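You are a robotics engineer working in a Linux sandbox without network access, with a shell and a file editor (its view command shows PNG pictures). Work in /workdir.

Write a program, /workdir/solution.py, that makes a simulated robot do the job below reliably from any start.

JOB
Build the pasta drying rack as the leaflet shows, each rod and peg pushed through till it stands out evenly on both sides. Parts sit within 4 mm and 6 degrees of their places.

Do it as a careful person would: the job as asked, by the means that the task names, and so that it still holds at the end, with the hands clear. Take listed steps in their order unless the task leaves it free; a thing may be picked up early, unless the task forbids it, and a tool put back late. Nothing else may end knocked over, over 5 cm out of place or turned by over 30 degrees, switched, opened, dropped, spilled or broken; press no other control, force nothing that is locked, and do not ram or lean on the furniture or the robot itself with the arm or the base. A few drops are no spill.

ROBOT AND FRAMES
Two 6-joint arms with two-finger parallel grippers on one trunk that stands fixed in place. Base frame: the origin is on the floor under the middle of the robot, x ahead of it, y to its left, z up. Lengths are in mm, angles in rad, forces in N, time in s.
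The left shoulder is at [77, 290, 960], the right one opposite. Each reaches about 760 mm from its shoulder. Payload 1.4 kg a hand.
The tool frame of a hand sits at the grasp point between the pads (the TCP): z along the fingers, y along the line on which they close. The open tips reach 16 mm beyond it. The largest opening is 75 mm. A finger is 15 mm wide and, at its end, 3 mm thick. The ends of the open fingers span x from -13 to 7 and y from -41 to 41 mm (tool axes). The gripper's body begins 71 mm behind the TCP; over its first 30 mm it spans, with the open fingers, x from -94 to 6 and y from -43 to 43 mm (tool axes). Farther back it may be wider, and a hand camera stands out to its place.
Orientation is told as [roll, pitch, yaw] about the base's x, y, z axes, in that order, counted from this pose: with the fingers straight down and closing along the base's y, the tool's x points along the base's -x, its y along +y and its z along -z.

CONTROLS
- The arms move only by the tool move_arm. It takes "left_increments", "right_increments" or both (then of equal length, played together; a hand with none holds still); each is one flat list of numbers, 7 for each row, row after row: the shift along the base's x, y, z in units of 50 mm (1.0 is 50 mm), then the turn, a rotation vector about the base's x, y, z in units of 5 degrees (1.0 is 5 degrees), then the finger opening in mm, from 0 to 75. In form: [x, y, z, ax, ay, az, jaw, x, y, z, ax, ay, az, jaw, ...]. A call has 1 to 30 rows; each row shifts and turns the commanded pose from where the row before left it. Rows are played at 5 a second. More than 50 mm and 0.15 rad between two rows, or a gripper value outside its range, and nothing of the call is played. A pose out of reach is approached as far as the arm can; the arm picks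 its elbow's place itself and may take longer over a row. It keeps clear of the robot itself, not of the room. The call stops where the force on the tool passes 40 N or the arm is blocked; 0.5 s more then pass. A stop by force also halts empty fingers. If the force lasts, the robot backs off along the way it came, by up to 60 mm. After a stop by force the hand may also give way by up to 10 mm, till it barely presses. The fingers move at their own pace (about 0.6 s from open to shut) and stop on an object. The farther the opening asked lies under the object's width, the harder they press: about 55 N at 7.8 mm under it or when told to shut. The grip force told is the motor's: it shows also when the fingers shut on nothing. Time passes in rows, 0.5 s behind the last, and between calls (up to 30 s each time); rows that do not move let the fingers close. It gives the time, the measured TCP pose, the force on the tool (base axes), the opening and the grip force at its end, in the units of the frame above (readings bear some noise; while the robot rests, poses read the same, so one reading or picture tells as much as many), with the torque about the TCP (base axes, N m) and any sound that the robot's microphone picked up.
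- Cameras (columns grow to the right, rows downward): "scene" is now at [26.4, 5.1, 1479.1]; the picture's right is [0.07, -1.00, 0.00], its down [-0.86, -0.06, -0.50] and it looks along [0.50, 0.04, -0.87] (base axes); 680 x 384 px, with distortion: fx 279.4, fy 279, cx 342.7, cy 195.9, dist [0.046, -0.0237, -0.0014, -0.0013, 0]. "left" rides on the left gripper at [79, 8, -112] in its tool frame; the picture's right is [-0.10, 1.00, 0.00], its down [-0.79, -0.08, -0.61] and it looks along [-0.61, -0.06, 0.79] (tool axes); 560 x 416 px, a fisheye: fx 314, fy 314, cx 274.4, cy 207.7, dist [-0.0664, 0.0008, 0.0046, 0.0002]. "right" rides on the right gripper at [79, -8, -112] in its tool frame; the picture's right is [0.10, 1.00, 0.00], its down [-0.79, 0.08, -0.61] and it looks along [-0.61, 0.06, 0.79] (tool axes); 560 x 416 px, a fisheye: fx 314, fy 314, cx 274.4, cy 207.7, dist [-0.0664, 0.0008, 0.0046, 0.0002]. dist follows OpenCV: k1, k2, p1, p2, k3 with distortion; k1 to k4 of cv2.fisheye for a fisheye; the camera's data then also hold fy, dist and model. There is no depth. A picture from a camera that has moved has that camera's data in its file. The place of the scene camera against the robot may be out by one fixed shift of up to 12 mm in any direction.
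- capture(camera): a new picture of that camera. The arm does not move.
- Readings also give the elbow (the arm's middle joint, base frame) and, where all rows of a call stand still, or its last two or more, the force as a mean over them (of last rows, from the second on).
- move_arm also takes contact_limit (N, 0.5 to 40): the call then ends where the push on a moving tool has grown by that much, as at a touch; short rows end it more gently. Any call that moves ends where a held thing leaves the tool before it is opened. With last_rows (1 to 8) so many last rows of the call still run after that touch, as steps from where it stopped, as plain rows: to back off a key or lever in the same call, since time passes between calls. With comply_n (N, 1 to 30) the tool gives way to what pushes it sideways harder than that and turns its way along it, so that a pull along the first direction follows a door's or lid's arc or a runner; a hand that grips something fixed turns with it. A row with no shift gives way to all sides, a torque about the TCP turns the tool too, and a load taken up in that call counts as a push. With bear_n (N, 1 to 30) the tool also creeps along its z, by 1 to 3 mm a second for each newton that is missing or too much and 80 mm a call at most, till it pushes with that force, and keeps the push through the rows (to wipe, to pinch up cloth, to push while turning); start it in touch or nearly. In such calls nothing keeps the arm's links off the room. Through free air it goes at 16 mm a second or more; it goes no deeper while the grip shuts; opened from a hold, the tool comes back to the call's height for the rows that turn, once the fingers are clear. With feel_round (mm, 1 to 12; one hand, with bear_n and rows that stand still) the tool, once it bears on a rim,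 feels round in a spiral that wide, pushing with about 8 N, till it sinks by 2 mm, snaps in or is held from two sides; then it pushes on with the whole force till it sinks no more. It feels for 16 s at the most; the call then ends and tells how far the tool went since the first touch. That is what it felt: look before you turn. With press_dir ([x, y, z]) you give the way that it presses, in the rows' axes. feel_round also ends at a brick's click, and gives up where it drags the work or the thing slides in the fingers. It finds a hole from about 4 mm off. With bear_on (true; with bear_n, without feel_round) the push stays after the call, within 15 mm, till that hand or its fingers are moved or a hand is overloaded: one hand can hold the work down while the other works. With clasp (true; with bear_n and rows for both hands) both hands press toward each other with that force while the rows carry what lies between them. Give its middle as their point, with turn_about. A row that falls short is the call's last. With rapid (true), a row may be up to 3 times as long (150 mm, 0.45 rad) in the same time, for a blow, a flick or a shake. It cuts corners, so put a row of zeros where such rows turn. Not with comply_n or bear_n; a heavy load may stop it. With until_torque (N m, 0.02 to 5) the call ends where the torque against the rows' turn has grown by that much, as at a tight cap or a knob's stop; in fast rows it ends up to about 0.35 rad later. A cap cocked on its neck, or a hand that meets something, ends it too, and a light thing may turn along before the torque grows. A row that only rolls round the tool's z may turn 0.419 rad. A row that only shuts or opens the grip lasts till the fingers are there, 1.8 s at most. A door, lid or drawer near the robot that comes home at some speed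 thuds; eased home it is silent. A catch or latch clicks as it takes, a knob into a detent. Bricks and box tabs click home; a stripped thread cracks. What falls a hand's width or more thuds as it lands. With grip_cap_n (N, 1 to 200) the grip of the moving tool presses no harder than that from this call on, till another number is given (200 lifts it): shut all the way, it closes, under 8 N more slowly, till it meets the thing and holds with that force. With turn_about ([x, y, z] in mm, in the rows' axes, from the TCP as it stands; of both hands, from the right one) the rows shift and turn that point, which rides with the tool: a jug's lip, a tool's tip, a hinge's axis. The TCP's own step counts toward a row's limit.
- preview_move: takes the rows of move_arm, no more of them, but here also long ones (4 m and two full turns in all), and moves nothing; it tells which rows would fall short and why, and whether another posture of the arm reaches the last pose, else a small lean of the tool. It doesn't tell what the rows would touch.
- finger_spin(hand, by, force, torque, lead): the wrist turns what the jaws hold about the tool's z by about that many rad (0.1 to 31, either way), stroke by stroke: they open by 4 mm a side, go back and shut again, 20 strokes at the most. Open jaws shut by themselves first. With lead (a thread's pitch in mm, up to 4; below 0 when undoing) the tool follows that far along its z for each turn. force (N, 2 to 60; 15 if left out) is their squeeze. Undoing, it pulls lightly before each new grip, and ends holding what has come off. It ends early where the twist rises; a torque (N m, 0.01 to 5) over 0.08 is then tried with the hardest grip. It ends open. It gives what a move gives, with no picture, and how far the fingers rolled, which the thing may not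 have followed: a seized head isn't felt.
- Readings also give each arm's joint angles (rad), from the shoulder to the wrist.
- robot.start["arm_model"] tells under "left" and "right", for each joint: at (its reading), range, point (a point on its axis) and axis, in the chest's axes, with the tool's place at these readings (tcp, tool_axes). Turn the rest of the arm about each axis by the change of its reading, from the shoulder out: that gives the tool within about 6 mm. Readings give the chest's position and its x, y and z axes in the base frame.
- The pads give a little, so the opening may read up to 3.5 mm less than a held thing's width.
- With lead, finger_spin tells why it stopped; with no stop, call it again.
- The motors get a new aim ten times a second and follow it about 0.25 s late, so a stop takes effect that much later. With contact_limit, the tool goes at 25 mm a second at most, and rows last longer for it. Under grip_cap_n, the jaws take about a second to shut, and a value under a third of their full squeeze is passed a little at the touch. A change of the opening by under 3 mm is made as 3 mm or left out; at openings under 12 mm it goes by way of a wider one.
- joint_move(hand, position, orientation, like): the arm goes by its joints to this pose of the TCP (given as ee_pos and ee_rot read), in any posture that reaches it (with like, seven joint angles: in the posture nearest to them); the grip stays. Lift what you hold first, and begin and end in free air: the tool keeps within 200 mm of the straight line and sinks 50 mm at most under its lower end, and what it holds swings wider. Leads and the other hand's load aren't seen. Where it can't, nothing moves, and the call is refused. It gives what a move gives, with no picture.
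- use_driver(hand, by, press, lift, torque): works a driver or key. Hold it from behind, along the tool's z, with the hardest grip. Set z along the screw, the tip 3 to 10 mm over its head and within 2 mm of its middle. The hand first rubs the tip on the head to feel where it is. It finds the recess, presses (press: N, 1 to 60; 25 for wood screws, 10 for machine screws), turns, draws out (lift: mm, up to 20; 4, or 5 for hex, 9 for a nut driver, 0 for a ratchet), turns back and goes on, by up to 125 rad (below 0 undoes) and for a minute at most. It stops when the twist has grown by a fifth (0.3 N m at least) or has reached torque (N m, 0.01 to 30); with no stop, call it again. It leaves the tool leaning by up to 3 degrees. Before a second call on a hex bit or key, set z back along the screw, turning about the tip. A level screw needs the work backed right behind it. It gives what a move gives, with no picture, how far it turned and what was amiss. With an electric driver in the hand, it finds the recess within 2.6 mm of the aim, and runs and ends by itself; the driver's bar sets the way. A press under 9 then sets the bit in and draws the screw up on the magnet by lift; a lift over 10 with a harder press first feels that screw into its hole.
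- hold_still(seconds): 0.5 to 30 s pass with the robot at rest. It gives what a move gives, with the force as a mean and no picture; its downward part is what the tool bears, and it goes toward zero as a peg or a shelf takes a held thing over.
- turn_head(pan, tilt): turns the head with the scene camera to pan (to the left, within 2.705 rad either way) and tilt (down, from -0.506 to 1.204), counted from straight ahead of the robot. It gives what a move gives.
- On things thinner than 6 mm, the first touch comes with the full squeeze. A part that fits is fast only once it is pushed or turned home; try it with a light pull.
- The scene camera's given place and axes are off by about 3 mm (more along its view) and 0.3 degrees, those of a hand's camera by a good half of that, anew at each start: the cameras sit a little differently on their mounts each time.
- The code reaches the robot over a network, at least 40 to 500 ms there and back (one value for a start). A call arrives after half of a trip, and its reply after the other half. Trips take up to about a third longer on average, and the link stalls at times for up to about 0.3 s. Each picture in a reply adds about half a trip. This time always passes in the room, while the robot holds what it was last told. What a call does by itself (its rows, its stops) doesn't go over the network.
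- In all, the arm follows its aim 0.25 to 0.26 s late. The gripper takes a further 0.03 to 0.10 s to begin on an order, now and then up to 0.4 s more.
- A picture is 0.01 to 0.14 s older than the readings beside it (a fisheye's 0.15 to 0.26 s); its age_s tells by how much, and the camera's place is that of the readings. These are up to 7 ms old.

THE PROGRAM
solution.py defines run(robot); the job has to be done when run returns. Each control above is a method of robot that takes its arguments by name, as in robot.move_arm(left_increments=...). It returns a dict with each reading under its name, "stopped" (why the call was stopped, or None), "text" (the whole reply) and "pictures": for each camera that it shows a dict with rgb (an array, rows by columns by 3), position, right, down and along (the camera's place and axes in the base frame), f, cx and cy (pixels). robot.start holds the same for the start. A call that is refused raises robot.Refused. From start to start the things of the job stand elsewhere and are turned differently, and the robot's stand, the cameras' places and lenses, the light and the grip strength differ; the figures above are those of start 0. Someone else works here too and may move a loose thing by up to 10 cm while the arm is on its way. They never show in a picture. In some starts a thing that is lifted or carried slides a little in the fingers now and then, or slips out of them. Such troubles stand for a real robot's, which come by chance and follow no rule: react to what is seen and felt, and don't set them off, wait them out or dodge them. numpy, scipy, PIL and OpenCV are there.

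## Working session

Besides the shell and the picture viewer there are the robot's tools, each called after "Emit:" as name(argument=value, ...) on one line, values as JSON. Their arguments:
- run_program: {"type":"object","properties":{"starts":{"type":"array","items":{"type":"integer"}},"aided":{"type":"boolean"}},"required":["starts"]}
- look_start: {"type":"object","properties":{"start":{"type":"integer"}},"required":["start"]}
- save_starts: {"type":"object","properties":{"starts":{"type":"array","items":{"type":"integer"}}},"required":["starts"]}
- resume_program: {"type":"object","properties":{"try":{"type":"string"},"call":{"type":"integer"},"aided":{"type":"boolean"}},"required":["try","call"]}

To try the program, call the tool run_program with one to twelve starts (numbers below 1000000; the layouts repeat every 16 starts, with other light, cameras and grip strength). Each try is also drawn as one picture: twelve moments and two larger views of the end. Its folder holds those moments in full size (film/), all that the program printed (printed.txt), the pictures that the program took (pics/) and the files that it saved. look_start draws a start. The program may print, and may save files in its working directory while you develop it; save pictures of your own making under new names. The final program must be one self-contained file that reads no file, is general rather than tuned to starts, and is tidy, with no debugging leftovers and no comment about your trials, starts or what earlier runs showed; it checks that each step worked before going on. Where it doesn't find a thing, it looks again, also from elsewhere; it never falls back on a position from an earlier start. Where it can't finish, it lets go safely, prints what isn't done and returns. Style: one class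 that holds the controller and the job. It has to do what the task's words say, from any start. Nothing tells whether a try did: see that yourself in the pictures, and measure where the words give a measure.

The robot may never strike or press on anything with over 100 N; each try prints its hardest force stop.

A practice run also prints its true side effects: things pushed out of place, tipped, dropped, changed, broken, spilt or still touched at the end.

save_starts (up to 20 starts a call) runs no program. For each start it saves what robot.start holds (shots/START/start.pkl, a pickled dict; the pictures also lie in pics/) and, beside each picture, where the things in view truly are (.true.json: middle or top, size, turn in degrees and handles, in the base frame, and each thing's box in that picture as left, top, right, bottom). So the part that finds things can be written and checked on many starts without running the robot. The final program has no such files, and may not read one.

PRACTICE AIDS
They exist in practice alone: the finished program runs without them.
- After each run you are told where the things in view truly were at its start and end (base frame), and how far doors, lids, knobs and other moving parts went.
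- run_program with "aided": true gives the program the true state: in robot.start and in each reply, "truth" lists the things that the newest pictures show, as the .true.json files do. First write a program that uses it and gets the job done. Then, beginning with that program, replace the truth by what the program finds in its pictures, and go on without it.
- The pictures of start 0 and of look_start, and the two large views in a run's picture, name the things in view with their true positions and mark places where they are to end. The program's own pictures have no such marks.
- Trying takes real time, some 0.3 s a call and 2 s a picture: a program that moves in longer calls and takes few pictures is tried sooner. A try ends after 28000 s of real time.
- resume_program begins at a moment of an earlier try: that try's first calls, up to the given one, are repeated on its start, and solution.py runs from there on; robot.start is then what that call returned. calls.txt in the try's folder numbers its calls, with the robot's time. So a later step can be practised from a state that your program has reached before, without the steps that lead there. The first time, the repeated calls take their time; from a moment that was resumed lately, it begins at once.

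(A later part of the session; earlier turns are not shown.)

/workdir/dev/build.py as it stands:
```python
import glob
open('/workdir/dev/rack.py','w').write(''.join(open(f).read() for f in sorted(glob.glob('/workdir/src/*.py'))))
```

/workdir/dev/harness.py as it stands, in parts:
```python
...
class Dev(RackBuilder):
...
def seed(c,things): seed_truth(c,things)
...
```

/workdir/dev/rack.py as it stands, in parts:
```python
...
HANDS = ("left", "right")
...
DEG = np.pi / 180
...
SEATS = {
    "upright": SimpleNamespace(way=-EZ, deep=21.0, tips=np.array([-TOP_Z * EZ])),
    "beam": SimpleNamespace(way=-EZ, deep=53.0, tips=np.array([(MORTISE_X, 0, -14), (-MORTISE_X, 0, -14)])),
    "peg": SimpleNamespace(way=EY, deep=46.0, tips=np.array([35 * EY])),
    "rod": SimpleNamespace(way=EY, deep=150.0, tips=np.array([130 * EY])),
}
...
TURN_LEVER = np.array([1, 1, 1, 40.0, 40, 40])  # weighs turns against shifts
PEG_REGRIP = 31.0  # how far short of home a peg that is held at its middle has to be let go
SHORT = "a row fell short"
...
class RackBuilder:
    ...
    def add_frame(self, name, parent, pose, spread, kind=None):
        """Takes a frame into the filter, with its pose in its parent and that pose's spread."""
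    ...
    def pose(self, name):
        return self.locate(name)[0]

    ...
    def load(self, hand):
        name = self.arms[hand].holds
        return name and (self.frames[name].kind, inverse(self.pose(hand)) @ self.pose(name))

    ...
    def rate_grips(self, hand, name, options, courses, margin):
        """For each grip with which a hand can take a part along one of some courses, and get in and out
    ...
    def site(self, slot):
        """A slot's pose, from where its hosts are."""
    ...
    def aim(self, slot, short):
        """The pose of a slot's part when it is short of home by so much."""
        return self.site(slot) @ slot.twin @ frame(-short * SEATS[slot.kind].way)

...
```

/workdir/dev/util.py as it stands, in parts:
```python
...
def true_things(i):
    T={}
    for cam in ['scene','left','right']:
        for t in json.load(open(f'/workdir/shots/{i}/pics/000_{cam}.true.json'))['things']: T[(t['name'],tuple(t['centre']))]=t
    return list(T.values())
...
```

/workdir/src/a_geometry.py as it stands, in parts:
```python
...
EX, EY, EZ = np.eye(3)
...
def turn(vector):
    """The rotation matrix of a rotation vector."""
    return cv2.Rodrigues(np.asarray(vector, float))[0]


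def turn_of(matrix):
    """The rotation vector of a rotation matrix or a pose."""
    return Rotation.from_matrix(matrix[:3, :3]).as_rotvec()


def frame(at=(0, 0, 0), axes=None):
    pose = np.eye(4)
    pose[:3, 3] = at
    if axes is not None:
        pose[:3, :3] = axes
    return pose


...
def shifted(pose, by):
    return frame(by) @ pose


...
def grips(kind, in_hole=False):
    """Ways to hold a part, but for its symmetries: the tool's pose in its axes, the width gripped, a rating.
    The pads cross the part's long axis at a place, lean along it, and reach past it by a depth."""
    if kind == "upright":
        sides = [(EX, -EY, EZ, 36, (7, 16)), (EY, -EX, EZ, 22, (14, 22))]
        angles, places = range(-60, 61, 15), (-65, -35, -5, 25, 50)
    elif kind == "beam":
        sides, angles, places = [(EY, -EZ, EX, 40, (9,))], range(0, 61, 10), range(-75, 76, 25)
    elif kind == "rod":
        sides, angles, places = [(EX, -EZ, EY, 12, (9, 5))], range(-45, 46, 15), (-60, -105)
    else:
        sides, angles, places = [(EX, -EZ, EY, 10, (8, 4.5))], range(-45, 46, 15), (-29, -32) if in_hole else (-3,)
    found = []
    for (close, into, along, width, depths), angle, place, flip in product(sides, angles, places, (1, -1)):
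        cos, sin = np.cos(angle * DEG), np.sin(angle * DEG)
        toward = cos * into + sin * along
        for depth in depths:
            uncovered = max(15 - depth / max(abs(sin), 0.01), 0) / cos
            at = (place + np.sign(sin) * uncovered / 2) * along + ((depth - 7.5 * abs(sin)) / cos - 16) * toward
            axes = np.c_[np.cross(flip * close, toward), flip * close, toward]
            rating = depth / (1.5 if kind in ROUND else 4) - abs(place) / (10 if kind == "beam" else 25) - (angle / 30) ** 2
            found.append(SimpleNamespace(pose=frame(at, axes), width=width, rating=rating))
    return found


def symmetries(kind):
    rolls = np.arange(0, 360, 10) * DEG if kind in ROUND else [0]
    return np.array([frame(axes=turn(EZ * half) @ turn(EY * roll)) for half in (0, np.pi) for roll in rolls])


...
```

```bash
cd /workdir && cat src/c_filter.py src/d_search.py src/d_seeing.py
```

```text
    # ---------------------------------------------------------------- the filter

    def add_frame(self, name, parent, pose, spread, kind=None):
        """Takes a frame into the filter, with its pose in its parent and that pose's spread."""
        if name not in self.frames:
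            self.frames[name] = SimpleNamespace(span=self.add_states(6))
        entry = self.frames[name]
        entry.parent, entry.pose, entry.kind = parent, pose, kind
        self.cov[entry.span, :] = self.cov[:, entry.span] = 0
        self.loosen(name, spread)

    def add_states(self, count):
        first = len(self.cov)
        self.cov = np.pad(self.cov, (0, count))
        return slice(first, first + count)

    def loosen(self, name, spread, about=(0, 0, 0)):
        """Allows that a frame has moved: shifts (mm) and turns (degrees) in its own axes."""
        span, lever = self.frames[name].span, adjoint(frame(about))
        self.cov[span, span] += lever @ np.diag((np.array(spread, float) * (1, 1, 1, DEG, DEG, DEG)) ** 2) @ lever.T

    def locate(self, name):
        """A frame's pose in the base frame, and how its small motions follow from the states."""
        entry = self.frames[name]
        pose, slope = self.locate(entry.parent) if entry.parent else (np.eye(4), np.zeros((6, len(self.cov))))
        if name in HANDS:
            arm = self.arms[name]
            tool, points, axes = arm_chain(name, arm.joints + arm.errors)
            slope[:, arm.span] = adjoint(pose) @ np.c_[np.cross(points, axes), axes].T
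            pose = pose @ tool
        pose = pose @ entry.pose
        slope[:, entry.span] += adjoint(pose)
        return pose, slope

    def pose(self, name):
        return self.locate(name)[0]

    def relation(self, name, to, at=(0, 0, 0)):
        """The pose of a point of one frame in another, and its slope in that point's axes."""
        (pose, slope), (origin, origin_slope) = self.locate(name), self.locate(to)
        pose = pose @ frame(at)
        return inverse(origin) @ pose, adjoint(inverse(pose)) @ (slope - origin_slope)

    def doubt(self, name, to, at=(0, 0, 0)):
        slope = self.relation(name, to, at)[1]
        return np.sqrt(np.maximum(np.einsum("ij,jk,ik->i", slope, self.cov, slope), 0))

    def attach(self, name, parent, twin=np.eye(4)):
        """From now on the frame rides on another one. A symmetry (twin) renames its axes."""
        entry, (pose, slope) = self.frames[name], self.relation(name, parent)
        change = np.eye(len(self.cov))
        change[entry.span] = adjoint(inverse(twin)) @ slope
        self.cov, entry.parent, entry.pose = change @ self.cov @ change.T, parent, pose @ twin

    def snapshot(self):
        return {n: f.pose for n, f in self.frames.items()}, {h: a.errors for h, a in self.arms.items()}

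    def apply(self, snapshot, step):
        for name, pose in snapshot[0].items():
            self.frames[name].pose = pose @ nudge(step[self.frames[name].span])
        for hand, errors in snapshot[1].items():
            self.arms[hand].errors = errors + step[self.arms[hand].span]

    def assume(self, name, to, pose, spread, at=(0, 0, 0)):
        """Feeds in that a point of a frame has a known pose in another; None leaves an axis free."""
        known = [i for i, s in enumerate(spread) if s is not None]
        noise = np.array([spread[i] * (1 if i < 3 else DEG) for i in known])
        actual, slope = self.relation(name, to, at)
        miss, slope = offset(inverse(actual) @ pose)[known], slope[known]
        gain = self.cov @ slope.T @ np.linalg.inv(slope @ self.cov @ slope.T + np.diag(noise ** 2))
        self.apply(self.snapshot(), gain @ miss)
        self.cov = self.cov - gain @ slope @ self.cov
        self.cov = (self.cov + self.cov.T) / 2

    def follow_arm(self, hand, joints):
        """Takes in new joint readings; the farther an arm went, the less its old error holds."""
        arm, entry = self.arms[hand], self.frames[hand]
        way, arm.joints = np.abs(joints - arm.joints), joints
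        if way.max() < 0.003:
            return
        self.cov[arm.span, arm.span] += np.diag(JOINT_PLAY ** 2 * np.minimum(way / 0.3, 1))
        keep = np.exp(-way.sum() / 0.6)
        entry.pose = nudge(keep * offset(entry.pose))
        self.cov[entry.span, :] *= keep
        self.cov[:, entry.span] *= keep
        self.loosen(hand, np.sqrt(1 - keep ** 2) * TOOL_WANDER + (0.1, 0.1, 0.1, 0.03, 0.03, 0.03), about=(0, 0, -100))

    # ---------------------------------------------------------------- seeing

    def parts(self):
        return [name for name, entry in self.frames.items() if entry.kind]

    def hand_solids(self, hand, tool, gap):
        """The fingers, the gripper's body and the camera of a hand at a pose."""
        fingers = [moved_solid(tool @ frame(EY * side * gap / 2), FINGERS[side]) for side in (-1, 1)]
        camera = moved_solid(tool @ self.frames[hand + " camera"].pose, CAMERA_BOX.solids[0])
        return fingers + [moved_solid(tool, planes) for planes in PALM.solids] + [camera]

    def screens(self, camera, poses):
        """What can hide an edge from a camera: solids with margins, and the arms' links."""
        solids, links = [], []
        for name, pose in poses.items():
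            if self.frames[name].kind:
                solids += [(moved_solid(pose, planes), -0.4) for planes in SHAPES[self.frames[name].kind].solids]
        for hand in HANDS:
            own = self.hand_solids(hand, poses[hand], self.arms[hand].gap)
            if hand == camera:
                solids += [(planes, 1.0) for planes in own[:3]]
            else:
                solids += [(planes, 2.0) for planes in own[:2]] + [(planes, 6.0) for planes in own[2:]]
                links.append(link_centres(hand, self.arms[hand].joints))
        return solids, np.vstack(links)

    @staticmethod
    def unhidden(screens, eye, points):
        solids, links = screens
        seen = np.ones(len(points), bool)
        for planes, margin in solids:
            seen &= ~hides(planes, eye, points, margin)
        rays, centres = points - eye, links - eye
        share = np.clip(rays @ centres.T / (rays * rays).sum(1)[:, None], 0, 1)
        return seen & (np.linalg.norm(share[..., None] * rays[:, None] - centres, axis=2) > 50).all(1)

    @staticmethod
    def facing_edges(kind, eye):
        """The edge samples of a shape that face an eye: point, direction, way into the part, length, crease."""
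        rows = SHAPES[kind].edges
        point, along, face, other, length, code = *np.split(rows[:, :12], 4, 1), rows[:, 12], rows[:, 13]
        view = unit(eye - point)
        a, b = (view * face).sum(1), (view * other).sum(1)
        crease = (a > 0) & (b > 0)
        shown = np.where(code == 1, a > 0.2, (np.maximum(a, b) > 0.1) & ((code == 0) | ~crease))
        sliver = np.where(code == 0, (np.minimum(a, b) > 0) & (np.minimum(a, b) < 0.07), False)
        keep = shown & ~sliver
        found = [point[keep], along[keep], -(face + other)[keep], length[keep], (crease & (code == 0))[keep]]
        found[2][(code == 1)[keep]] = -other[keep & (code == 1)]
        if kind in ROUND:
            radius, half = ROUND[kind]
            toward, distance = unit(eye * (1, 0, 1)), max(np.hypot(eye[0], eye[2]), radius * 1.5)
            ticks = np.arange(3 - half, half - 2.9, 4.0)[:, None] * EY
            for side in (-1, 1):
                out = radius / distance * toward + side * np.sqrt(1 - (radius / distance) ** 2) * np.cross(EY, toward)
                count = len(ticks)
                more = [ticks + radius * out, np.tile(EY, (count, 1)), np.tile(-out, (count, 1)),
                        np.full(count, 4.0), np.zeros(count, bool)]
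                found = [np.concatenate(pair) for pair in zip(found, more)]
        return found

    def expected_edges(self, camera, picture, names):
        """Where the filter expects edges in a picture, and how they move with the states."""
        located = {name: self.locate(name) for name in self.parts() + list(HANDS)}
        view, view_slope = self.locate(camera + " camera")
        screens, into = self.screens(camera, {n: pose for n, (pose, _) in located.items()}), inverse(view)
        rows = []
        for index, name in enumerate(names):
            pose = located[name][0]
            point, along, inward, length, crease = self.facing_edges(self.frames[name].kind, carry(inverse(pose), view[:3, 3]))
            rows.append(np.c_[carry(pose, point), along @ pose[:3, :3].T, inward @ pose[:3, :3].T, length, crease,
                              np.full(len(point), index)])
        rows = np.vstack(rows)
        local = carry(into, rows[:, :3])
        rows = rows[in_view(picture, project(picture, local)) & (local[:, 2] > 25)]
        rows = rows[self.unhidden(screens, view[:3, 3], rows[:, :3])]
        points, owner = rows[:, :3], rows[:, 11].astype(int)
        pixels = project(picture, carry(into, points))
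        by_point = np.stack([project(picture, carry(into, points + 0.01 * axis)) - pixels for axis in np.eye(3)], -1) / 0.01
        along, inward = (np.einsum("nij,nj->ni", by_point, rows[:, k:k + 3]) for k in (3, 6))
        normal = unit(along[:, ::-1] * (1, -1))
        normal *= np.where((normal * inward).sum(1) > 0, -1, 1)[:, None]
        by_motion = np.concatenate([by_point, np.cross(points[:, None], by_point)], 2)
        slope, end = np.zeros((len(rows), 2, len(self.cov))), np.zeros(len(rows), bool)
        for index, name in enumerate(names):
            own = owner == index
            slope[own] = by_motion[own] @ (located[name][1] - view_slope)
            if self.frames[name].kind in ROUND:
                end[own] = np.abs((unit(by_point[own] @ located[name][0][:3, 1]) * normal[own]).sum(1)) > 0.6
        return SimpleNamespace(pixels=pixels, normal=normal, slope=slope, owner=owner, crease=rows[:, 10] > 0, end=end,
                               length=np.linalg.norm(along, axis=1) * rows[:, 9])

    @staticmethod
    def find_edges(image, edges, reach):
        """For each expected edge, how far out along its normal a fitting one lies, and how strong it is."""
        ticks = np.arange(-np.ceil(reach.max()) - 3, np.ceil(reach.max()) + 3.1, 0.5)
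        line = edges.pixels[:, None] + ticks[None, :, None] * edges.normal[:, None]
        across = edges.normal[:, None, ::-1] * (1, -1)
        profile = sum(colours_at(image, line + k * across) for k in (-1.2, 0, 1.2)) / 3
        strength = 2 * np.linalg.norm(gaussian_filter1d(profile, 1.4, axis=1, order=1), axis=2)
        wooden = warmth(profile) > 0.06
        middle = strength[:, 4:-4]
        peak = (middle > strength[:, 3:-5]) & (middle >= strength[:, 5:-3]) & (middle > 2.5) & wooden[:, :-8]
        peak &= wooden[:, 8:] | ~edges.crease[:, None]
        spread = ticks[4:-4] / reach[:, None]
        score = peak * np.sqrt(np.minimum(middle, 30)) * np.exp(-1.2 * spread ** 2) * (np.abs(spread) <= 1)
        rows, best = np.arange(len(score)), score.argmax(1) + 4
        a, b, c = (strength[rows, best + k] for k in (-1, 0, 1))
        return ticks[best] + 0.25 * (a - c) / np.minimum(a - 2 * b + c, -1e-6), b * (score.max(1) > 0)

    @staticmethod
    def edge_distances(image):
        """For eight ways that an edge can face, the distance to the nearest edge of wood facing so."""
        smooth = cv2.GaussianBlur(image, (0, 0), 0.9)
        dx, dy = cv2.Sobel(smooth, cv2.CV_32F, 1, 0), cv2.Sobel(smooth, cv2.CV_32F, 0, 1)
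        channel = (dx * dx + dy * dy).argmax(2)[..., None]
        dx, dy = (np.take_along_axis(d, channel, 2)[..., 0] for d in (dx, dy))
        v, u = np.nonzero(cv2.Canny(dx.astype(np.int16), dy.astype(np.int16), 22, 45, L2gradient=True))
        pixels, normal = np.c_[u, v], unit(np.c_[dx[v, u], dy[v, u]])
        pixels, normal = np.vstack([pixels, pixels]), np.vstack([normal, -normal])
        wooden = warmth(colours_at(image, (pixels - 2.5 * normal)[:, None][:32000])[:, 0]) > 0.08
        pixels, normal = pixels[:32000][wooden], normal[:32000][wooden]
        maps = np.ones((8, *image.shape[:2]), np.uint8)
        for way in range(8):
            facing = normal @ (np.cos(way * np.pi / 4), np.sin(way * np.pi / 4)) > 0.85
            maps[way, pixels[facing, 1], pixels[facing, 0]] = 0
        return np.array([cv2.distanceTransform(m, cv2.DIST_L2, 3) for m in maps])

    def search_states(self, distances, edges, start):
        """A sampling search, within the filter's doubt, for states that lay the expected edges on real ones."""
        count, weight = 350, edges.length * (1 + 5 * edges.end)
        chosen = np.searchsorted(np.cumsum(weight), (np.arange(count) + 0.5) * weight.sum() / count)
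        values, vectors = np.linalg.eigh(self.cov)
        root = vectors * np.sqrt(np.maximum(values, 0))
        flow = edges.slope[chosen].reshape(2 * count, -1)
        _, sizes, modes = np.linalg.svd(flow @ root, full_matrices=False)
        sizes = sizes / np.sqrt(count)
        basis = root @ modes[:np.clip((sizes > 0.4).sum(), 2, 14)].T
        origin, flow = edges.pixels[chosen].ravel() - flow @ start, flow @ basis
        way = np.round(np.arctan2(*edges.normal[chosen].T[::-1]) / (np.pi / 4)).astype(int) % 8
        height, width = distances.shape[1:]
        draws = self.random.normal(0, 1.2, (2500, basis.shape[1]))
        for cap in np.geomspace(np.clip(sizes[0], 4, 14), 2.5, 8):
            pixels = (origin + draws @ flow.T + 0.5).astype(np.int32)
            near = distances[way, np.clip(pixels[:, 1::2], 0, height - 1), np.clip(pixels[:, ::2], 0, width - 1)]
            cost = np.minimum(near / cap, 1).mean(1) + 0.004 * (draws ** 2).sum(1)
            best = draws[np.argsort(cost)[:40]]
            parents = best[self.random.integers(0, 40, (3, 700))]
            jitter = self.random.normal(0, 1, parents[0].shape) * np.minimum(0.25 * cap / sizes[:basis.shape[1]], 0.4)
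            draws = np.vstack([best, parents[0] + 0.5 * (parents[1] - parents[2]) + jitter])
        return basis @ best[0]

    def fit_picture(self, camera, picture, names):
        """Updates the filter with a picture. Gives, for each part, the share of its expected edges that was found,
        their length in pixels, and the length found of a round part's ends less that not found."""
        image = picture["rgb"].astype(np.float32)
        prior, step, result = self.snapshot(), np.zeros(len(self.cov)), dict.fromkeys(names, Match(0, 0, 0))
        cov, distances = self.cov, None
        for reach in (None, None, 5.0, 3.5, 2.5, 2.0):
            edges = self.expected_edges(camera, picture, names)
            if len(edges.pixels) < 12:
                self.apply(prior, 0 * step)
                return result
            slope = np.einsum("ni,nij->nj", edges.normal, edges.slope)
            doubt = np.sqrt(np.maximum(((slope @ self.cov) * slope).sum(1), 0))
            if reach is None:
                if max(np.percentile(doubt, 90), (doubt * edges.end).max()) > (2.0 if distances is None else 7.0):
                    distances = self.edge_distances(image) if distances is None else distances
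                    step = self.search_states(distances, edges, step)
                    self.apply(prior, step)
                continue
            miss, strength = self.find_edges(image, edges, np.minimum(1.8 + 3 * doubt, reach))
            weight = np.minimum(edges.length / 6, 1) * (strength > 0) / (0.6 ** 2 + (4 / np.maximum(strength, 1)) ** 2)
            bulge = (edges.owner[:, None] == np.arange(len(names))) * ~edges.crease[:, None] * 0.25
            target, left = miss + slope @ step, miss
            for _ in range(4):
                robust = weight / (1 + (left / (0.22 * reach)) ** 2) ** 1.5
                coupling, own = slope.T @ (robust[:, None] * bulge), 1 + robust @ bulge ** 2
                information = slope.T @ (robust[:, None] * slope) - coupling @ (coupling / own).T
                pull = slope.T @ (robust * target) - coupling @ ((robust * target) @ bulge / own)
                cov = np.linalg.solve(np.eye(len(step)) + self.cov @ information, self.cov)
                step = cov @ pull
                left = target - slope @ step
                left = left - bulge @ ((robust * left) @ bulge / own)
            self.apply(prior, step)
        self.cov = (cov + cov.T) / 2
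        good = (strength > 0) & (np.abs(left) < 0.9)
        for index, name in enumerate(names):
            length = edges.length * (edges.owner == index)
            result[name] = Match(length @ good / max(length.sum(), 1), length.sum(), length @ (edges.end * (2 * good - 1)))
        self.last_fit = (edges, good, miss)
        return result

    # ---------------------------------------------------------------- finding

    def spot(self, camera, picture, kind, lie, count, area=WORK_AREA, skip=()):
        """The best places in a picture for a kind of part that lies on the table, clear of the known
        parts but those to skip: score, pose."""
        axes, middle, top = LIES[kind][lie]
        cell, step = {"peg": (1.5, 6), "peg rest": (3.0, 10), "rod": (2.5, 2)}.get(kind, (3.0, 3))
        places, colours = top_view(picture, self.pose(camera + " camera"), TABLE_Z + top, cell, *area)
        table = table_and_leaflet(colours)[0]
        if not table.any():
            return []
        image, places = likeness(kind, lie, colours, table), places - EZ * (top - middle)
        scores, yaws = np.full(image.shape, -1.0), np.zeros(image.shape)
        for yaw in np.arange(-90, 270 if kind == "upright" else 90, step) * DEG:
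            score = cv2.filter2D(image, -1, stencil(kind, turn(EZ * yaw) @ axes, cell), borderType=cv2.BORDER_CONSTANT)
            yaws[score > scores], scores = yaw, np.maximum(score, scores)
        spots, known = [], [(self.frames[name].kind, self.pose(name)) for name in self.parts() if name not in skip]
        while len(spots) < count:
            for other, pose in known:
                scores[depth_in(other, carry(inverse(pose), places)) < (4 if other == "base" and kind in ROUND else 12)] = -1
            best = np.unravel_index(scores.argmax(), scores.shape)
            known = [(kind, frame(places[best], turn(EZ * yaws[best]) @ axes))]
            spots.append((scores[best], known[0][1]))
        return spots

    def register(self, name, camera, pose, slack):
        """Takes a part that a camera spotted into the filter; it lies level, give or take some slack (mm)."""
        kind, view = name.split()[0], self.pose(camera + " camera")
        upward = np.abs(pose[2, :3]) > 0.7
        spread = np.r_[np.where(upward, slack, 30), np.where(upward, 10, slack / 3)]
        spread[4] *= kind not in ROUND
        self.add_frame(name, "table", shifted(pose, -TABLE_Z * EZ), spread, kind)
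        self.assume(name, camera + " camera", inverse(view) @ pose,
                    [None if up else 4 + slack for up in upward] + [(4 if kind == "peg" else 2) if up else None for up in upward])

    def spot_missing(self, camera, picture, area=WORK_AREA):
        """Looks in a picture for the parts whose places are not known."""
        for kind in KIT:
            for lie in range(len(LIES[kind])):
                names = [name for name in self.missing() if name.startswith(kind)]
                if not names or (kind == "peg" and camera == "scene"):
                    break
                spots = self.spot(camera, picture, kind, lie, len(names), area)
                self.note("spots", kind, lie, [round(score, 2) for score, _ in spots])
                for name, (score, pose) in zip(names, spots):
                    if score > SPOT_SCORE[kind][lie]:
                        if kind == "base" and pose[0, 0] < 0:
                            pose = pose @ frame(axes=turn(EZ * np.pi))
                        disturbed = name in self.frames and kind != "base"
                        self.register(name, camera, pose, (8 if kind in ROUND else 1.5) if disturbed else 0.2)

    def missing(self):
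        return [name for name in NAMES if name not in self.parts()]

    def overlook(self, point, height):
        """Brings a free hand's camera high over a point of the table. Gives the hand, or None."""
        for hand in sorted(HANDS, key=lambda side: np.linalg.norm(arm_root(side) - point)):
            heading = np.arctan2(*(point - arm_root(hand))[1::-1])
            body, obstacles = self.body(hand, 75), self.obstacles()
            for lean, aside in product(np.arange(5, 56, 10) * DEG, (0, 0.5, -0.5)):
                pose = frame(point, tool_axes(heading + aside, lean)) @ frame((-15, 0, -height))
                joints, room = self.joints_for(hand, pose)
                if not self.arms[hand].holds and room > 15 and self.clearance(hand, joints, body, obstacles) > 35:
                    self.park(OTHER[hand])
                    self.travel(hand, pose)
                    self.set_jaw(hand, 75)
                    return hand
        return None

    def note_leaflet(self, picture):
        """Puts a screen of obstacle points where the leaflet stands, with some to spare on both sides."""
        places, colours = top_view(picture, self.pose("scene camera"), TABLE_Z, 3.0, *WORK_AREA)
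        sheet = table_and_leaflet(colours)[1]
        columns = np.nonzero(sheet.any(0))[0]
        if len(columns) > 40:
            columns = columns[len(columns) // 4:-len(columns) // 4]
            foot = places[sheet[:, columns].argmax(0), columns]
            line = np.polyfit(foot[:, 1], foot[:, 0], 1)
            y, z = np.meshgrid(foot[:, 1].mean() + np.arange(-300, 301, 15), np.arange(0, 281, 15))
            self.leaflet = np.stack([np.polyval(line, y) + 0.15 * z, y, TABLE_Z + z], -1).reshape(-1, 3)

    def survey(self):
        """Finds the parts whose places are not known: with the head's camera, then with the hands' from above."""
        self.park(*HANDS)
        picture = self.robot.capture(camera="scene")["pictures"]["scene"]
        self.spot_missing("scene", picture)
        if not len(self.leaflet):
            self.note_leaflet(picture)
        hints = []
        if any(name.startswith("peg") for name in self.missing()):
            hints = self.spot("scene", picture, "peg rest", 0, 2) + self.spot("scene", picture, "peg", 1, 3)
        hints = [(pose[:3, 3], 130) for score, pose in sorted(hints, key=lambda hint: -hint[0]) if score > 0.4]
        hints += [(np.array([x, y, TABLE_Z]), 220) for x, y in product((400, 600), (-400, -150, 100, 350))]
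        for point, height in hints:
            if not self.missing():
                return
            hand = self.overlook(point, height)
            if hand:
                sought = self.missing()
                self.see(hand)
                self.spot_missing(hand, self.picture, (point[:2] - height - 40, point[:2] + height + 40))
                self.see(hand, [name for name in sought if name in self.parts()], fresh=False)
        if self.missing():
            raise Trouble("cannot find: " + ", ".join(self.missing()))

    def see(self, camera, wanted=(), fresh=True):
        """Takes a picture into the filter. Gives those of the wanted parts that are in view and not where they should be."""
        if fresh:
            self.picture = self.robot.capture(camera=camera)["pictures"][camera]
        eye, before, best = self.pose(camera + " camera")[:3, 3], (self.snapshot(), self.cov.copy()), None
        names = [name for name in self.parts() if name in wanted or self.frames[name].kind not in ROUND
                 or np.linalg.norm(self.pose(name)[:3, 3] - eye) < 330]
        for attempt in range(4):
            self.restore(*before)
            for name in set(best[1]) & set(wanted) if best else ():
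                self.allow_move(name, 3 if attempt == 3 else 1)
            for hand in HANDS if attempt >= 2 else ():
                self.loosen(hand, (2.5, 2.5, 2.5, 0.6, 0.6, 0.6), about=(0, 0, -100))
            fits = self.fit_picture(camera, self.picture, names)
            score = sum(fit.share * fit.length for fit in fits.values()) / (1 + sum(fit.length for fit in fits.values()))
            lost = [name for name, fit in fits.items() if fit.length > 50 and fit.share < FOUND_SHARE]
            if best is None or score > best[0] + 0.02 * attempt:
                best = score, lost, self.snapshot(), self.cov, fits
            if best[0] > 0.75 and not set(best[1]) & set(wanted):
                break
        _, lost, *state, self.fits = best
        self.restore(*(before if lost else state))
        if lost and len(lost) < len(names):
            self.fit_picture(camera, self.picture, [name for name in names if name not in lost])
        self.note("see", camera, self.picture, self.fits)
        return [name for name in wanted if name in lost]

    def allow_move(self, name, size):
        """Allows that a part has moved a little, in the ways that are open to it."""
        entry = self.frames[name]
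        if entry.parent in HANDS:
            self.allow_slip(entry.parent, size)
        elif entry.parent == "table":
            up = np.abs(entry.pose[2, :3]) if entry.kind not in ROUND else np.full(3, 0.5) * (1, 0, 1)
            self.loosen(name, 2 * size * np.r_[1.05 - up, 0.02 + up])
        else:
            self.allow_sway(size)
            self.loosen(name, size * np.r_[0.3 + 2 * np.abs(SEATS[entry.kind].way), 0.4, 0.4, 0.4])

    def restore(self, snapshot, cov):
        self.apply(snapshot, np.zeros(len(cov)))
        self.cov = cov.copy()

    def view_doubt(self, hand, joints, pair, focus):
        """The covariance of one part's pose against another's, at a point, from a picture at these joint readings."""
        arm, spread = self.arms[hand], np.zeros((6, 6))
        arm.joints, actual = joints, arm.joints
        edges = self.expected_edges(hand, self.robot.start["pictures"][hand], pair)
        arm.joints = actual
        for index, name in enumerate(pair):
            own, lever = edges.owner == index, adjoint(inverse(self.pose(name)) @ frame(focus)) / TURN_LEVER
            slope = np.einsum("ni,nij->nj", edges.normal[own], edges.slope[own][..., self.frames[name].span]) @ lever
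            slope = np.c_[slope, ~edges.crease[own] / 10]
            weight = np.minimum(edges.length[own] / 6, 1) * np.where(edges.crease[own], 0.5, 1.5)
            spread += np.linalg.inv(slope.T @ (weight[:, None] * slope) + np.eye(7) / 16)[:6, :6]
        return spread

    def find_view(self, hand, pair, point, keep_off=None):
        """Free joint readings from which a hand's camera adds most to what is known of a point of one part against another."""
        arm, count, pose = self.arms[hand], 5000, self.pose(pair[0])
        focus = carry(pose, point)
        slope = TURN_LEVER[:, None] * adjoint(frame(axes=pose[:3, :3])) @ self.relation(*pair, point)[1]
        known = np.linalg.inv(slope @ self.cov @ slope.T + np.eye(6) / 50)
        toward = np.arctan2(*(focus - arm_root(hand))[1::-1])
        angles = self.random.uniform((-1.5, 0, -1.8), (1.5, 1.8, 1.8), (count, 3)) + (toward, 0, 0)
        rays = np.c_[self.random.uniform((-0.5, -0.5), (0.5, -0.05), (count, 2)), np.ones(count)]
        spots = carry(self.frames[hand + " camera"].pose, unit(rays) * self.random.uniform(170, 330, (count, 1)))
        poses = np.array([frame(focus, tool_axes(*angle)) @ frame(-spot) for angle, spot in zip(angles, spots)])
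        joints, room = self.joints_for(hand, poses)
        body, obstacles = self.body(hand, 75), self.obstacles(arm=OTHER[hand])
        if keep_off is not None:
            obstacles = np.r_[obstacles, keep_off]
        views = []
        heights = (poses[:, 2, :3] @ body.points.T).min(1) + poses[:, 2, 3] - TABLE_Z
        for candidate in joints[(room > 12) & (heights > 60)]:
            if len(views) < 60 and self.clearance(hand, candidate, body, obstacles) > 25:
                spread = self.view_doubt(hand, candidate, pair, focus)
                doubt = np.trace(np.linalg.inv(known + np.linalg.inv(spread))) + 0.03 * np.trace(spread[:3, :3])
                views.append((doubt * (1 + np.linalg.norm((candidate - arm.joints) * JOINT_LEVER) / 2000), candidate))
        if not views:
            raise Trouble(f"the {hand} hand has no place to look from")
        return min(views, key=lambda view: view[0])[1]

    def sight(self, hand, pair, point, keep_off):
        """A free hand looks from place after place till a point of one part is known against another well enough."""
        if self.arms[hand].jaw < 75:
            self.set_jaw(hand, 75)
        for _ in range(3):
            self.travel(hand, self.pose_for(hand, self.find_view(hand, pair, point, keep_off)))
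            lost = self.see(hand, pair)
            self.note("sight", pair, lost, self.doubt(*pair, point)[:3])
            if not lost and self.doubt(*pair, point)[:3].max() < 0.5:
                break
        if lost:
            raise Trouble(f"the {lost[0]} is not where it should be")
```

```bash
cd /workdir && cat dev/t8.py dev/util.py dev/refit.py dev/show.py; ls shots; ls runs | tail -20; cat runs/021_start0/printed.txt | tail -30
```

```text
from harness import *
import sys
for st in range(16):
    c=Dev(SimpleNamespace(start=pickle.load(open(f'../shots/{st}/start.pkl','rb')),n=0)); seed(c,true_things(st)); B=c.pose('base')
    t=time.time(); txt=''
    def best(r,opts):
        if not r: return '   none   '
        k=max(r,key=lambda k:r[k][0]); return '%3d/%5.1f'%(len(r),r[k][0])
    opts=grips('upright')
    for n in('upright 0','upright 1'):
        P=c.pose(n); txt+=' pick '+best(c.rate_grips('left',n,opts,[[shifted(P,50*EZ),P]],2.5),opts)
    for x in (112,-112):
        txt+=f' | {x}'
        for h in HANDS: txt+=' '+h[0]+best(c.rate_grips(h,n,opts,[[B@frame((x,0,112+l)) for l in(60,0)]],7),opts)
    print(st,txt,'%.1fs'%(time.time()-t))
from rack import *
import pickle, json, glob, time
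np.set_printoptions(suppress=True, precision=2, linewidth=200)
KIND={'rack base':'base','top beam':'beam','upright':'upright','locking peg':'peg','drying rod':'rod'}
def seed_truth(c,things,s=1.0):
    n={}
    for t in things:
        k=KIND.get(t['name'])
        if not k: continue
        n[k]=n.get(k,-1)+1; name=k if k in('base','beam') else f'{k} {n[k]}'
        y=t['yaw']*DEG; sp=(s,s,.1,.03,.03,.5*s)
        if k=='upright': R=turn(EZ*y)@np.array([[0,0,1.],[1,0,0],[0,1,0]]); sp=(s,.1,s,.03,.5*s,.03)
        else:
            y=(y+np.pi/2+np.pi/2)%np.pi-np.pi/2; R=turn(EZ*y)
        if k in ROUND: sp=(s,s,.5,.1,0,.5*s)
        c.add_frame(name,'table',frame(np.array(t['centre'])-(0,0,740),R),sp,k)
def true_things(i):
    T={}
    for cam in ['scene','left','right']:
        for t in json.load(open(f'/workdir/shots/{i}/pics/000_{cam}.true.json'))['things']: T[(t['name'],tuple(t['centre']))]=t
    return list(T.values())
def overlay(c,cam,pic,z=1,fit=None):
    im=cv2.resize(np.ascontiguousarray(pic['rgb']),None,fx=z,fy=z,interpolation=cv2.INTER_CUBIC)
    e,good,miss=fit or c.last_fit
    for p,g in zip(e.pixels,good):
        u,v=((p+.5)*z-.5).round().astype(int); im[v,u]=(0,255,0) if g else (255,0,0)
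        if not g or z>1: im[v:v+2,u:u+2]=im[v,u]
    return im if cam=='scene' else np.ascontiguousarray(im[::-1,::-1])
def mosaic(ims,cols=3,path='/workdir/pics/m.png',scale=1):
    h=max(i.shape[0] for i in ims); w=max(i.shape[1] for i in ims); rows=-(-len(ims)//cols)
    M=np.zeros((rows*h,cols*w,3),'u1')
    for k,i in enumerate(ims): M[k//cols*h:k//cols*h+i.shape[0],k%cols*w:k%cols*w+i.shape[1]]=i
    if scale!=1: M=cv2.resize(M,None,fx=scale,fy=scale,interpolation=cv2.INTER_AREA)
    cv2.imwrite(path,M[:,:,::-1])
def fmt(res): return ' '.join(f"{n.replace(' ','')[:1]+n.replace(' ','')[-1]}:{s:.2f}/{l:.0f}" for n,(s,l) in res.items() if l>20)
"""python refit.py RUN N [wanted,..] [zoom cx cy half]: redo a see offline"""
from harness import *
import sys
def load(run,n):
    d=glob.glob(f'/workdir/runs/{run}*')[0]
    c=Dev.resume(None,f'{d}/ck/see{n}.pkl'); r=pickle.load(open(f'{d}/ck/pic{n}.pkl','rb'))
    cam=list(r['pictures'])[0]; c.picture=r['pictures'][cam]; c.keep=False
    return c,cam,r
if __name__=='__main__':
    os.chdir('/tmp')
    c,cam,r=load(sys.argv[1],int(sys.argv[2])); W=sys.argv[3].split(',') if len(sys.argv)>3 else []
    pic=c.picture; e=c.expected_edges(cam,pic,c.parts()); z=4
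    a=overlay(c,cam,pic,z,(e,np.ones(len(e.pixels),bool),None))
    before={n:c.pose(n) for n in W}
    print(c.see(cam,W,fresh=False),{k:np.round(v,2) for k,v in c.fits.items() if v.length>20})
    for n in W: print(n,offset(inverse(before[n])@c.pose(n))*(1,1,1,57,57,57))
    c.fit_picture(cam,pic,c.parts()); b=overlay(c,cam,pic,z)
    u,v=project(pic,carry(inverse(c.pose(cam+' camera')),c.pose(W[0])[:3,3])); u,v=(559-u)*z,(415-v)*z; H=int(sys.argv[4])*z if len(sys.argv)>4 else 90*z
    u,v=int(np.clip(u,H,560*z-H)),int(np.clip(v,H,416*z-H))
    mosaic([x[v-H:v+H,u-H:u+H] for x in (a,b)],2)
import sys,glob,cv2
from util import mosaic
import os
if os.path.exists('/workdir/pics/m.png'): os.remove('/workdir/pics/m.png')
d=sys.argv[1]; ims=[]
for n in sys.argv[2:]:
    f=glob.glob(f'/workdir/runs/{d}*/ov/{int(n):03d}_*') if n.isdigit() else glob.glob(f'/workdir/runs/{d}*/film/*{n[1:]}*')
    if not f: print('no',n); continue
    ims.append(cv2.imread(sorted(f)[0])[:,:,::-1])
mosaic(ims,min(len(ims),2 if len(ims) in(2,4) else 3))
0
1
10
11
12
13
14
15
2
3
4
5
6
7
8
9
009_start16
009_start17
009_start18
009_start19
009_start20
009_start21
009_start22
009_start23
010_start0
011_start0
012_start0
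013_start0
014_start0
015_start0
016_start0
017_start0
018_start0
019_start0
020_start0
021_start0
[156] tip peg 0 [ -45.7  -126.57 -206.21] [ 0.3  -0.01  5.26] [1.96 1.83 1.59]
[162] grasp peg 0 25 [ 0.68  0.17 -1.24 -0.    0.    0.  ]
[163] grasp peg 0 0 [-1.21 -1.07 -0.54  0.01 -0.   -0.  ]
[164] closed peg 0 8.5 54.4
TROUBLE no hand can take the peg 0 to its place 8.5 [[ 0.    1.   -0.    0.  ]
 [ 0.86 -0.   -0.5   1.77]
 [-0.5  -0.   -0.86 10.68]
 [ 0.    0.    0.    1.  ]]
[167] see right bae:1.00/685 pe0:0.80/104 pe1:0.34/198
real 14 s
```

```bash
cd /workdir && python dev/build.py && cat > dev/t13.py <<'EOF'
from harness import *
import sys
def built(st):
    c=Dev(SimpleNamespace(start=pickle.load(open(f'../shots/{st}/start.pkl','rb')),n=0)); seed(c,true_things(st)); B=c.pose('base')
    z=np.zeros(6)
    c.add_frame('upright 0','base',frame((112,0,112)),z,'upright'); c.add_frame('upright 1','base',frame((-112,0,112)),z,'upright'); c.add_frame('beam','base',frame((0,0,195)),z,'beam')
    for s,n in zip(c.slots,['upright 0','upright 1','beam']): s.part=n
    return c
def best(r,opts):
    if not r: return '   none   '
    k=max(r,key=lambda k:r[k][0]); return '%3d/%5.1f'%(len(r),r[k][0])
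if __name__=='__main__':
  for st in map(int,sys.argv[1:]):
    c=built(st); t=time.time(); B=c.pose('base'); txt='base %4.0f %4.0f %3.0f'%(B[0,3],B[1,3],turn_of(B)[2]/DEG)
    for slot in c.slots[3:5]:
        slot.part='peg 0'
        seat, twins = SEATS[slot.kind], symmetries(slot.kind)
        shorts = (seat.deep + 30, seat.deep / 2 + 15, PEG_REGRIP)
        courses=c.site(slot) @ twins[:, None] @ [frame(-short * seat.way) for short in shorts]
        txt+=f' | {slot.x}'
        for h in HANDS:
            opts=grips('peg'); txt+=' '+h[0]+best(c.rate_grips(h,'peg 0',opts,courses,6),opts)+best(c.rate_grips(h,'peg 0',opts,courses,3),opts)
    print(st,txt,'%.1fs'%(time.time()-t))
EOF
cd dev && python t13.py 0 1 2 3 4 5 6 7 8 9 10 11 12 13 14 15
```

```text
0 base  559   46  -5 | 112.0 l  3/  9.6 12/  9.6 r  3/  7.5 11/  7.5 | -112.0 l 14/ 10.9 19/ 10.9 r  9/  9.7 19/  9.7 3.5s
1 base  517 -121 -14 | 112.0 l  3/  9.1 10/  9.1 r  8/  9.4 16/  9.4 | -112.0 l 11/ 10.4 19/ 10.4 r 13/ 10.5 19/ 10.5 3.5s
2 base  409  -81   4 | 112.0 l  3/  5.5 13/  6.9 r 12/ 10.9 19/ 10.9 | -112.0 l  9/ 10.9 17/ 10.9 r 15/ 10.8 19/ 10.8 3.1s
3 base  421   91 -23 | 112.0 l  7/ 10.8 19/ 10.8 r  3/  9.0  9/  9.0 | -112.0 l 11/ 10.9 17/ 10.9 r  4/ 10.9 11/ 10.9 3.7s
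4 base  479   59  12 | 112.0 l  9/  8.9 15/  8.9 r  3/  9.2 12/  9.2 | -112.0 l 11/ 10.6 19/ 10.6 r 15/ 10.7 19/ 10.7 3.2s
5 base  450  -25  20 | 112.0 l  3/  7.8 13/  7.8 r  3/ 10.7 17/ 10.7 | -112.0 l  7/ 11.0 15/ 11.0 r 15/ 11.0 19/ 11.0 3.3s
6 base  557  -41  14 | 112.0 l  2/  1.4 12/  6.9 r  3/ 10.0 11/ 10.0 | -112.0 l  8/ 10.2 16/ 10.2 r 14/ 11.1 19/ 11.1 3.3s
7 base  507  -36 -13 | 112.0 l  3/  9.5 12/  9.5 r  7/  6.0 15/  7.1 | -112.0 l 15/ 10.9 19/ 10.9 r 12/ 10.7 19/ 10.7 3.4s
8 base  546 -106  -8 | 112.0 l  2/  8.8 10/  8.8 r  3/  9.1 13/  9.1 | -112.0 l  8/ 10.1 18/ 10.1 r 15/ 10.6 19/ 10.6 3.4s
9 base  560  -60  -5 | 112.0 l  3/  8.9 11/  8.9 r  3/  9.0 12/  9.0 | -112.0 l 11/ 10.2 19/ 10.2 r 15/ 10.6 19/ 10.6 3.5s
10 base  550 -123  -4 | 112.0 l  2/  7.9 10/  7.9 r  3/  9.5 15/  9.5 | -112.0 l  7/  9.2 17/  9.2 r 15/ 11.0 19/ 11.0 3.4s
11 base  518   61   4 | 112.0 l  6/  8.9 14/  8.9 r  3/  8.5 12/  8.5 | -112.0 l 15/ 10.5 19/ 10.5 r 10/ 10.1 19/ 10.1 3.5s
12 base  444  -52  18 | 112.0 l  3/  7.3 12/  7.3 r  3/ 10.8 17/ 10.8 | -112.0 l  7/ 11.0 13/ 11.0 r 15/ 11.0 19/ 11.0 3.6s
13 base  582  -12  -2 | 112.0 l  3/  9.1 11/  9.1 r  3/  8.9 11/  8.9 | -112.0 l 11/ 10.5 19/ 10.5 r 13/ 10.4 19/ 10.4 3.6s
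14 base  428   59  -4 | 112.0 l 10/ 10.9 19/ 10.9 r  5/  5.2 15/  7.0 | -112.0 l 15/ 10.8 19/ 10.8 r 11/ 10.8 18/ 10.8 3.6s
15 base  546   90  -4 | 112.0 l  3/  9.8 15/  9.8 r  3/  6.5 11/  7.1 | -112.0 l 15/ 11.1 19/ 11.1 r  7/  9.4 18/  9.4 3.2s
```

```bash
cd /workdir/dev && cat > t14.py <<'EOF'
from t13 import *
def desc(g): return '(a%3.0f f%d d%.0f)'%(np.arcsin(g.pose[1,2])/DEG,np.sign(g.pose[1,0]),-(g.pose[2,3]+16*g.pose[2,2]))
for st in map(int,sys.argv[1:]):
    c=built(st); B=c.pose('base'); print(st,'base',B[:2,3],turn_of(B)[2]/DEG)
    opts=grips('peg'); name='peg 0'; pose=c.pose(name); twins=symmetries('peg'); print('peg',pose[:3,3],turn_of(pose)/DEG)
    level = turn(EZ * np.arctan2(-pose[0, 1], pose[1, 1]))
    c.rests={"peg rest":frame((*pose[:2, 3], 743), level)}
    for h in HANDS:
        picks=c.rate_grips(h,name,opts,np.stack([shifted(pose,50*EZ)@twins,pose@twins],1),2.5)
        print(h,'pick',*[desc(opts[k])+'%.0f'%v[0] for k,v in picks.items()])
        for slot in c.slots[3:5]:
            slot.part=name; seat=SEATS['peg']
            courses=c.site(slot) @ twins[:, None] @ [frame(-short * seat.way) for short in (76,38,31)]
            r=c.rate_grips(h,name,opts,courses,3)
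            print('   ',slot.x,*[desc(opts[k])+'%.0f'%v[0] for k,v in r.items() if k in picks])
EOF
python t14.py 0 1 6
```

```text
0 base [559.  46.] -5.000000000000006
peg [ 613. -128.  761.] [0. 0. 1.]
left pick
    112.0
    -112.0
right pick (a-45 f1 d3)4 (a-45 f1 d-1)2 (a-30 f1 d4)5 (a-30 f1 d1)4 (a-15 f1 d3)2 (a-15 f-1 d3)-7 (a  0 f-1 d4)2 (a 15 f-1 d3)4 (a 30 f-1 d4)-5 (a 30 f-1 d1)4 (a 45 f-1 d3)-2 (a 45 f-1 d-1)1
    112.0 (a 30 f-1 d4)3 (a 45 f-1 d3)5 (a 45 f-1 d-1)2
    -112.0 (a-45 f1 d-1)2 (a-30 f1 d4)-4 (a-30 f1 d1)3 (a-15 f1 d3)2 (a 15 f-1 d3)5 (a 30 f-1 d4)7 (a 30 f-1 d1)7 (a 45 f-1 d3)10 (a 45 f-1 d-1)10
1 base [ 517. -121.] -14.000000000000009
peg [ 619. -314.  761.] [0. 0. 1.]
left pick
    112.0
    -112.0
right pick (a-45 f1 d3)-6 (a-45 f1 d-1)-8 (a-30 f1 d4)4 (a-30 f1 d1)3 (a-15 f1 d6)-5 (a-15 f1 d3)4 (a  0 f-1 d8)-5 (a  0 f-1 d4)3 (a 15 f-1 d6)-3 (a 15 f-1 d3)5 (a 30 f-1 d1)4 (a 45 f-1 d-1)-13
    112.0 (a-45 f1 d-1)0 (a-30 f1 d1)2 (a-15 f1 d3)-10 (a 15 f-1 d3)3 (a 30 f-1 d1)4 (a 45 f-1 d-1)5
    -112.0 (a-45 f1 d-1)3 (a-30 f1 d4)7 (a-30 f1 d1)8 (a-15 f1 d6)9 (a-15 f1 d3)6 (a 15 f-1 d6)6 (a 15 f-1 d3)6 (a 30 f-1 d1)9 (a 45 f-1 d-1)10
6 base [557. -41.] 13.999999999999996
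peg [ 639. -253.  761.] [ 0.  0. -7.]
left pick
    112.0
    -112.0
right pick (a-45 f1 d3)3 (a-45 f1 d-1)1 (a-30 f1 d4)5 (a-30 f1 d1)3 (a-15 f1 d3)2 (a  0 f-1 d4)2 (a 15 f-1 d3)4 (a 30 f-1 d1)4 (a 45 f-1 d-1)-0
    112.0 (a 45 f-1 d-1)1
    -112.0 (a-45 f1 d-1)2 (a-30 f1 d4)7 (a-30 f1 d1)7 (a-15 f1 d3)7 (a 15 f-1 d3)6 (a 30 f-1 d1)5 (a 45 f-1 d-1)5
```

```bash
cd /workdir && python - <<'EOF'
import re
p='src/a_geometry.py'; s=open(p).read()
s=s.replace("(-29, -32) if in_hole else (-3,)","(-29, -32) if in_hole else (-3, 1)")
s=s.replace("PEG_REGRIP = 31.0","PEG_REGRIP = 32.0")
open(p,'w').write(s)
EOF
grep -n PEG_REGRIP src/*.py; python dev/build.py; cd dev; cat > t14.py <<'EOF'
from t13 import *
def desc(g): return '(a%3.0f f%2d d%.0f p%.0f)'%(np.arcsin(g.pose[1,2])/DEG,np.sign(g.pose[1,0]),-(g.pose[2,3]+16*g.pose[2,2]),g.pose[1,3]+14*g.pose[1,2])
def rest(c,name):
    pose=c.pose(name); level = turn(EZ * np.arctan2(-pose[0, 1], pose[1, 1]))
    c.rests={name.split()[0]+" rest":frame((*pose[:2, 3], 743), level)}
for st in map(int,sys.argv[1:]):
    c=built(st); B=c.pose('base'); txt='%2d'%st
    opts=grips('peg'); twins=symmetries('peg')
    for slot in c.slots[3:5]:
        slot.part='peg 0'; seat=SEATS['peg']; c.rests={}
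        courses=c.site(slot) @ twins[:, None] @ [frame(-short * seat.way) for short in (76,38,32)]
        places={h:c.rate_grips(h,'peg 0',opts,courses,3) for h in HANDS}
        for name in ('peg 0','peg 1'):
            pose=c.pose(name); rest(c,name); plans=[]
            for h in HANDS:
                picks=c.rate_grips(h,name,opts,np.stack([shifted(pose,50*EZ)@twins,pose@twins],1),2.5)
                plans+=[(picks[k][0]+places[h][k][0],h,k) for k in picks if k in places[h]]
            if plans: r,h,k=max(plans); txt+=' %2d %s%s%3.0f'%(len(plans),h[0],desc(opts[k]),r)
            else: txt+=' NONE '
        # in-hole
        keep=c.frames['peg 0'].pose; o2=grips('peg',True)
        for half in (0,36):
            slot.twin=twins[half]; P=c.aim(slot,32); c.frames['peg 0'].pose=shifted(P,-740*EZ)
            txt+=' in:'+'/'.join(str(len(c.rate_grips(h,'peg 0',o2,np.stack([c.aim(slot,0)@twins,P@twins],1),2.5))) for h in HANDS)
        c.frames['peg 0'].pose=keep; slot.twin=np.eye(4); txt+=' |'
    print(txt,flush=True)
EOF
(python t14.py 0 1 2 3 4 5 6 7 > /tmp/a.txt &  python t14.py 8 9 10 11 12 13 14 15 > /tmp/b.txt; wait); cat /tmp/a.txt /tmp/b.txt
```

```text
src/b_head.py:12:PEG_REGRIP = 31.0  # how far short of home a peg that is held at its middle has to be let go
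src/g_fitting.py:76:        shorts = (seat.deep + 30, seat.deep / 2 + 15, PEG_REGRIP if slot.kind == "peg" else 0)
src/g_fitting.py:107:        goal = -4 if slot.kind not in ROUND else PEG_REGRIP if pinch[1] > -20 else 0
 0  4 r(a 30 f-1 d1 p-0)  5  2 r(a 30 f-1 d1 p-0)  3 in:3/11 in:11/0 | 15 r(a 30 f-1 d1 p-0) 11 11 r(a 30 f-1 d1 p-0) 10 in:16/18 in:24/6 |
 1 13 r(a 15 f-1 d3 p-3)  8  7 r(a 15 f-1 d3 p-3)  6 in:0/20 in:10/6 | 19 r(a 30 f-1 d1 p-0) 13 10 r(a-30 f 1 d4 p-4) 11 in:11/21 in:23/12 |
 2 23 r(a 15 f-1 d6 p-2) 16 23 r(a 15 f-1 d6 p-2) 14 in:1/24 in:18/13 | 24 r(a-15 f 1 d6 p-4) 17 24 r(a-15 f 1 d6 p-4) 16 in:6/23 in:13/14 |
 3 12 r(a 45 f-1 d-1 p1) 16  9 r(a 45 f-1 d-1 p1) 13 in:17/14 in:21/1 | 14 r(a 45 f-1 d-1 p1) 18 11 r(a 30 f-1 d1 p-0) 17 in:17/14 in:26/2 |
 4  2 r(a 30 f-1 d1 p-0)  6  1 r(a 30 f-1 d1 p-0)  2 in:6/11 in:21/2 | 15 r(a-30 f 1 d4 p-4) 12  8 r(a-30 f 1 d4 p-4)  8 in:10/24 in:18/11 |
 5 17 r(a  0 f 1 d8 p1) 14 16 r(a  0 f 1 d8 p1) 13 in:3/18 in:18/9 | 24 r(a-15 f 1 d6 p-4) 16 23 r(a-15 f 1 d6 p-4) 15 in:4/28 in:13/17 |
 6  2 r(a 30 f-1 d1 p-0)  5  1 r(a 30 f-1 d1 p-0)  4 in:0/10 in:13/4 | 15 r(a-30 f 1 d4 p-4) 13  8 r(a-30 f 1 d1 p-6) 10 in:5/26 in:18/17 |
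 7 11 r(a 30 f-1 d4 p-2) 13 10 r(a 30 f-1 d4 p-2) 12 in:2/18 in:11/2 | 20 r(a 45 f-1 d-1 p1) 18 18 r(a 45 f-1 d-1 p1) 17 in:13/18 in:24/8 |
 8  2 r(a 30 f-1 d1 p-0)  6  2 r(a-30 f 1 d1 p-6) -8 in:0/16 in:10/4 | 12 r(a-30 f 1 d4 p-4) 12  8 r(a 15 f-1 d3 p-3)  6 in:9/25 in:20/13 |
 9  1 r(a 30 f-1 d1 p-0) -6 NONE  in:0/14 in:10/2 |  8 r(a-30 f 1 d1 p-6) 10 NONE  in:11/24 in:24/11 |
10  5 r(a 30 f-1 d1 p-0)  7  3 r(a 30 f-1 d1 p-0)  6 in:0/16 in:10/4 | 15 r(a 15 f-1 d3 p-3) 12 10 r(a-30 f 1 d4 p-4) 12 in:7/24 in:19/14 |
11  4 r(a 30 f-1 d1 p-0)  6  2 r(a 30 f-1 d1 p-0)  5 in:4/11 in:17/0 | 17 r(a 30 f-1 d1 p-0) 12 13 r(a 30 f-1 d1 p-0) 11 in:13/20 in:24/11 |
12 17 r(a 30 f-1 d4 p-2) 14 17 r(a 30 f-1 d4 p-2) 13 in:1/20 in:15/12 | 24 r(a-15 f 1 d6 p-4) 16 24 r(a-15 f 1 d6 p-4) 15 in:4/28 in:13/17 |
13  2 r(a 30 f-1 d1 p-0)  4  1 r(a 30 f-1 d1 p-0) -1 in:0/11 in:10/0 | 14 r(a 30 f-1 d1 p-0) 10  8 r(a 30 f-1 d1 p-0)  5 in:11/24 in:24/11 |
14 13 r(a 30 f-1 d4 p-2) 11  7 r(a 30 f-1 d1 p-0)  7 in:13/18 in:23/3 | 22 r(a 30 f-1 d1 p-0) 15 15 r(a 30 f-1 d1 p-0) 14 in:14/18 in:23/8 |
15  2 r(a 45 f-1 d-1 p1)  2  1 r(a 30 f-1 d1 p-0) -3 in:4/11 in:11/0 | 11 r(a 45 f-1 d-1 p1)  9  5 r(a 30 f-1 d1 p-0)  5 in:17/18 in:26/5 |
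```

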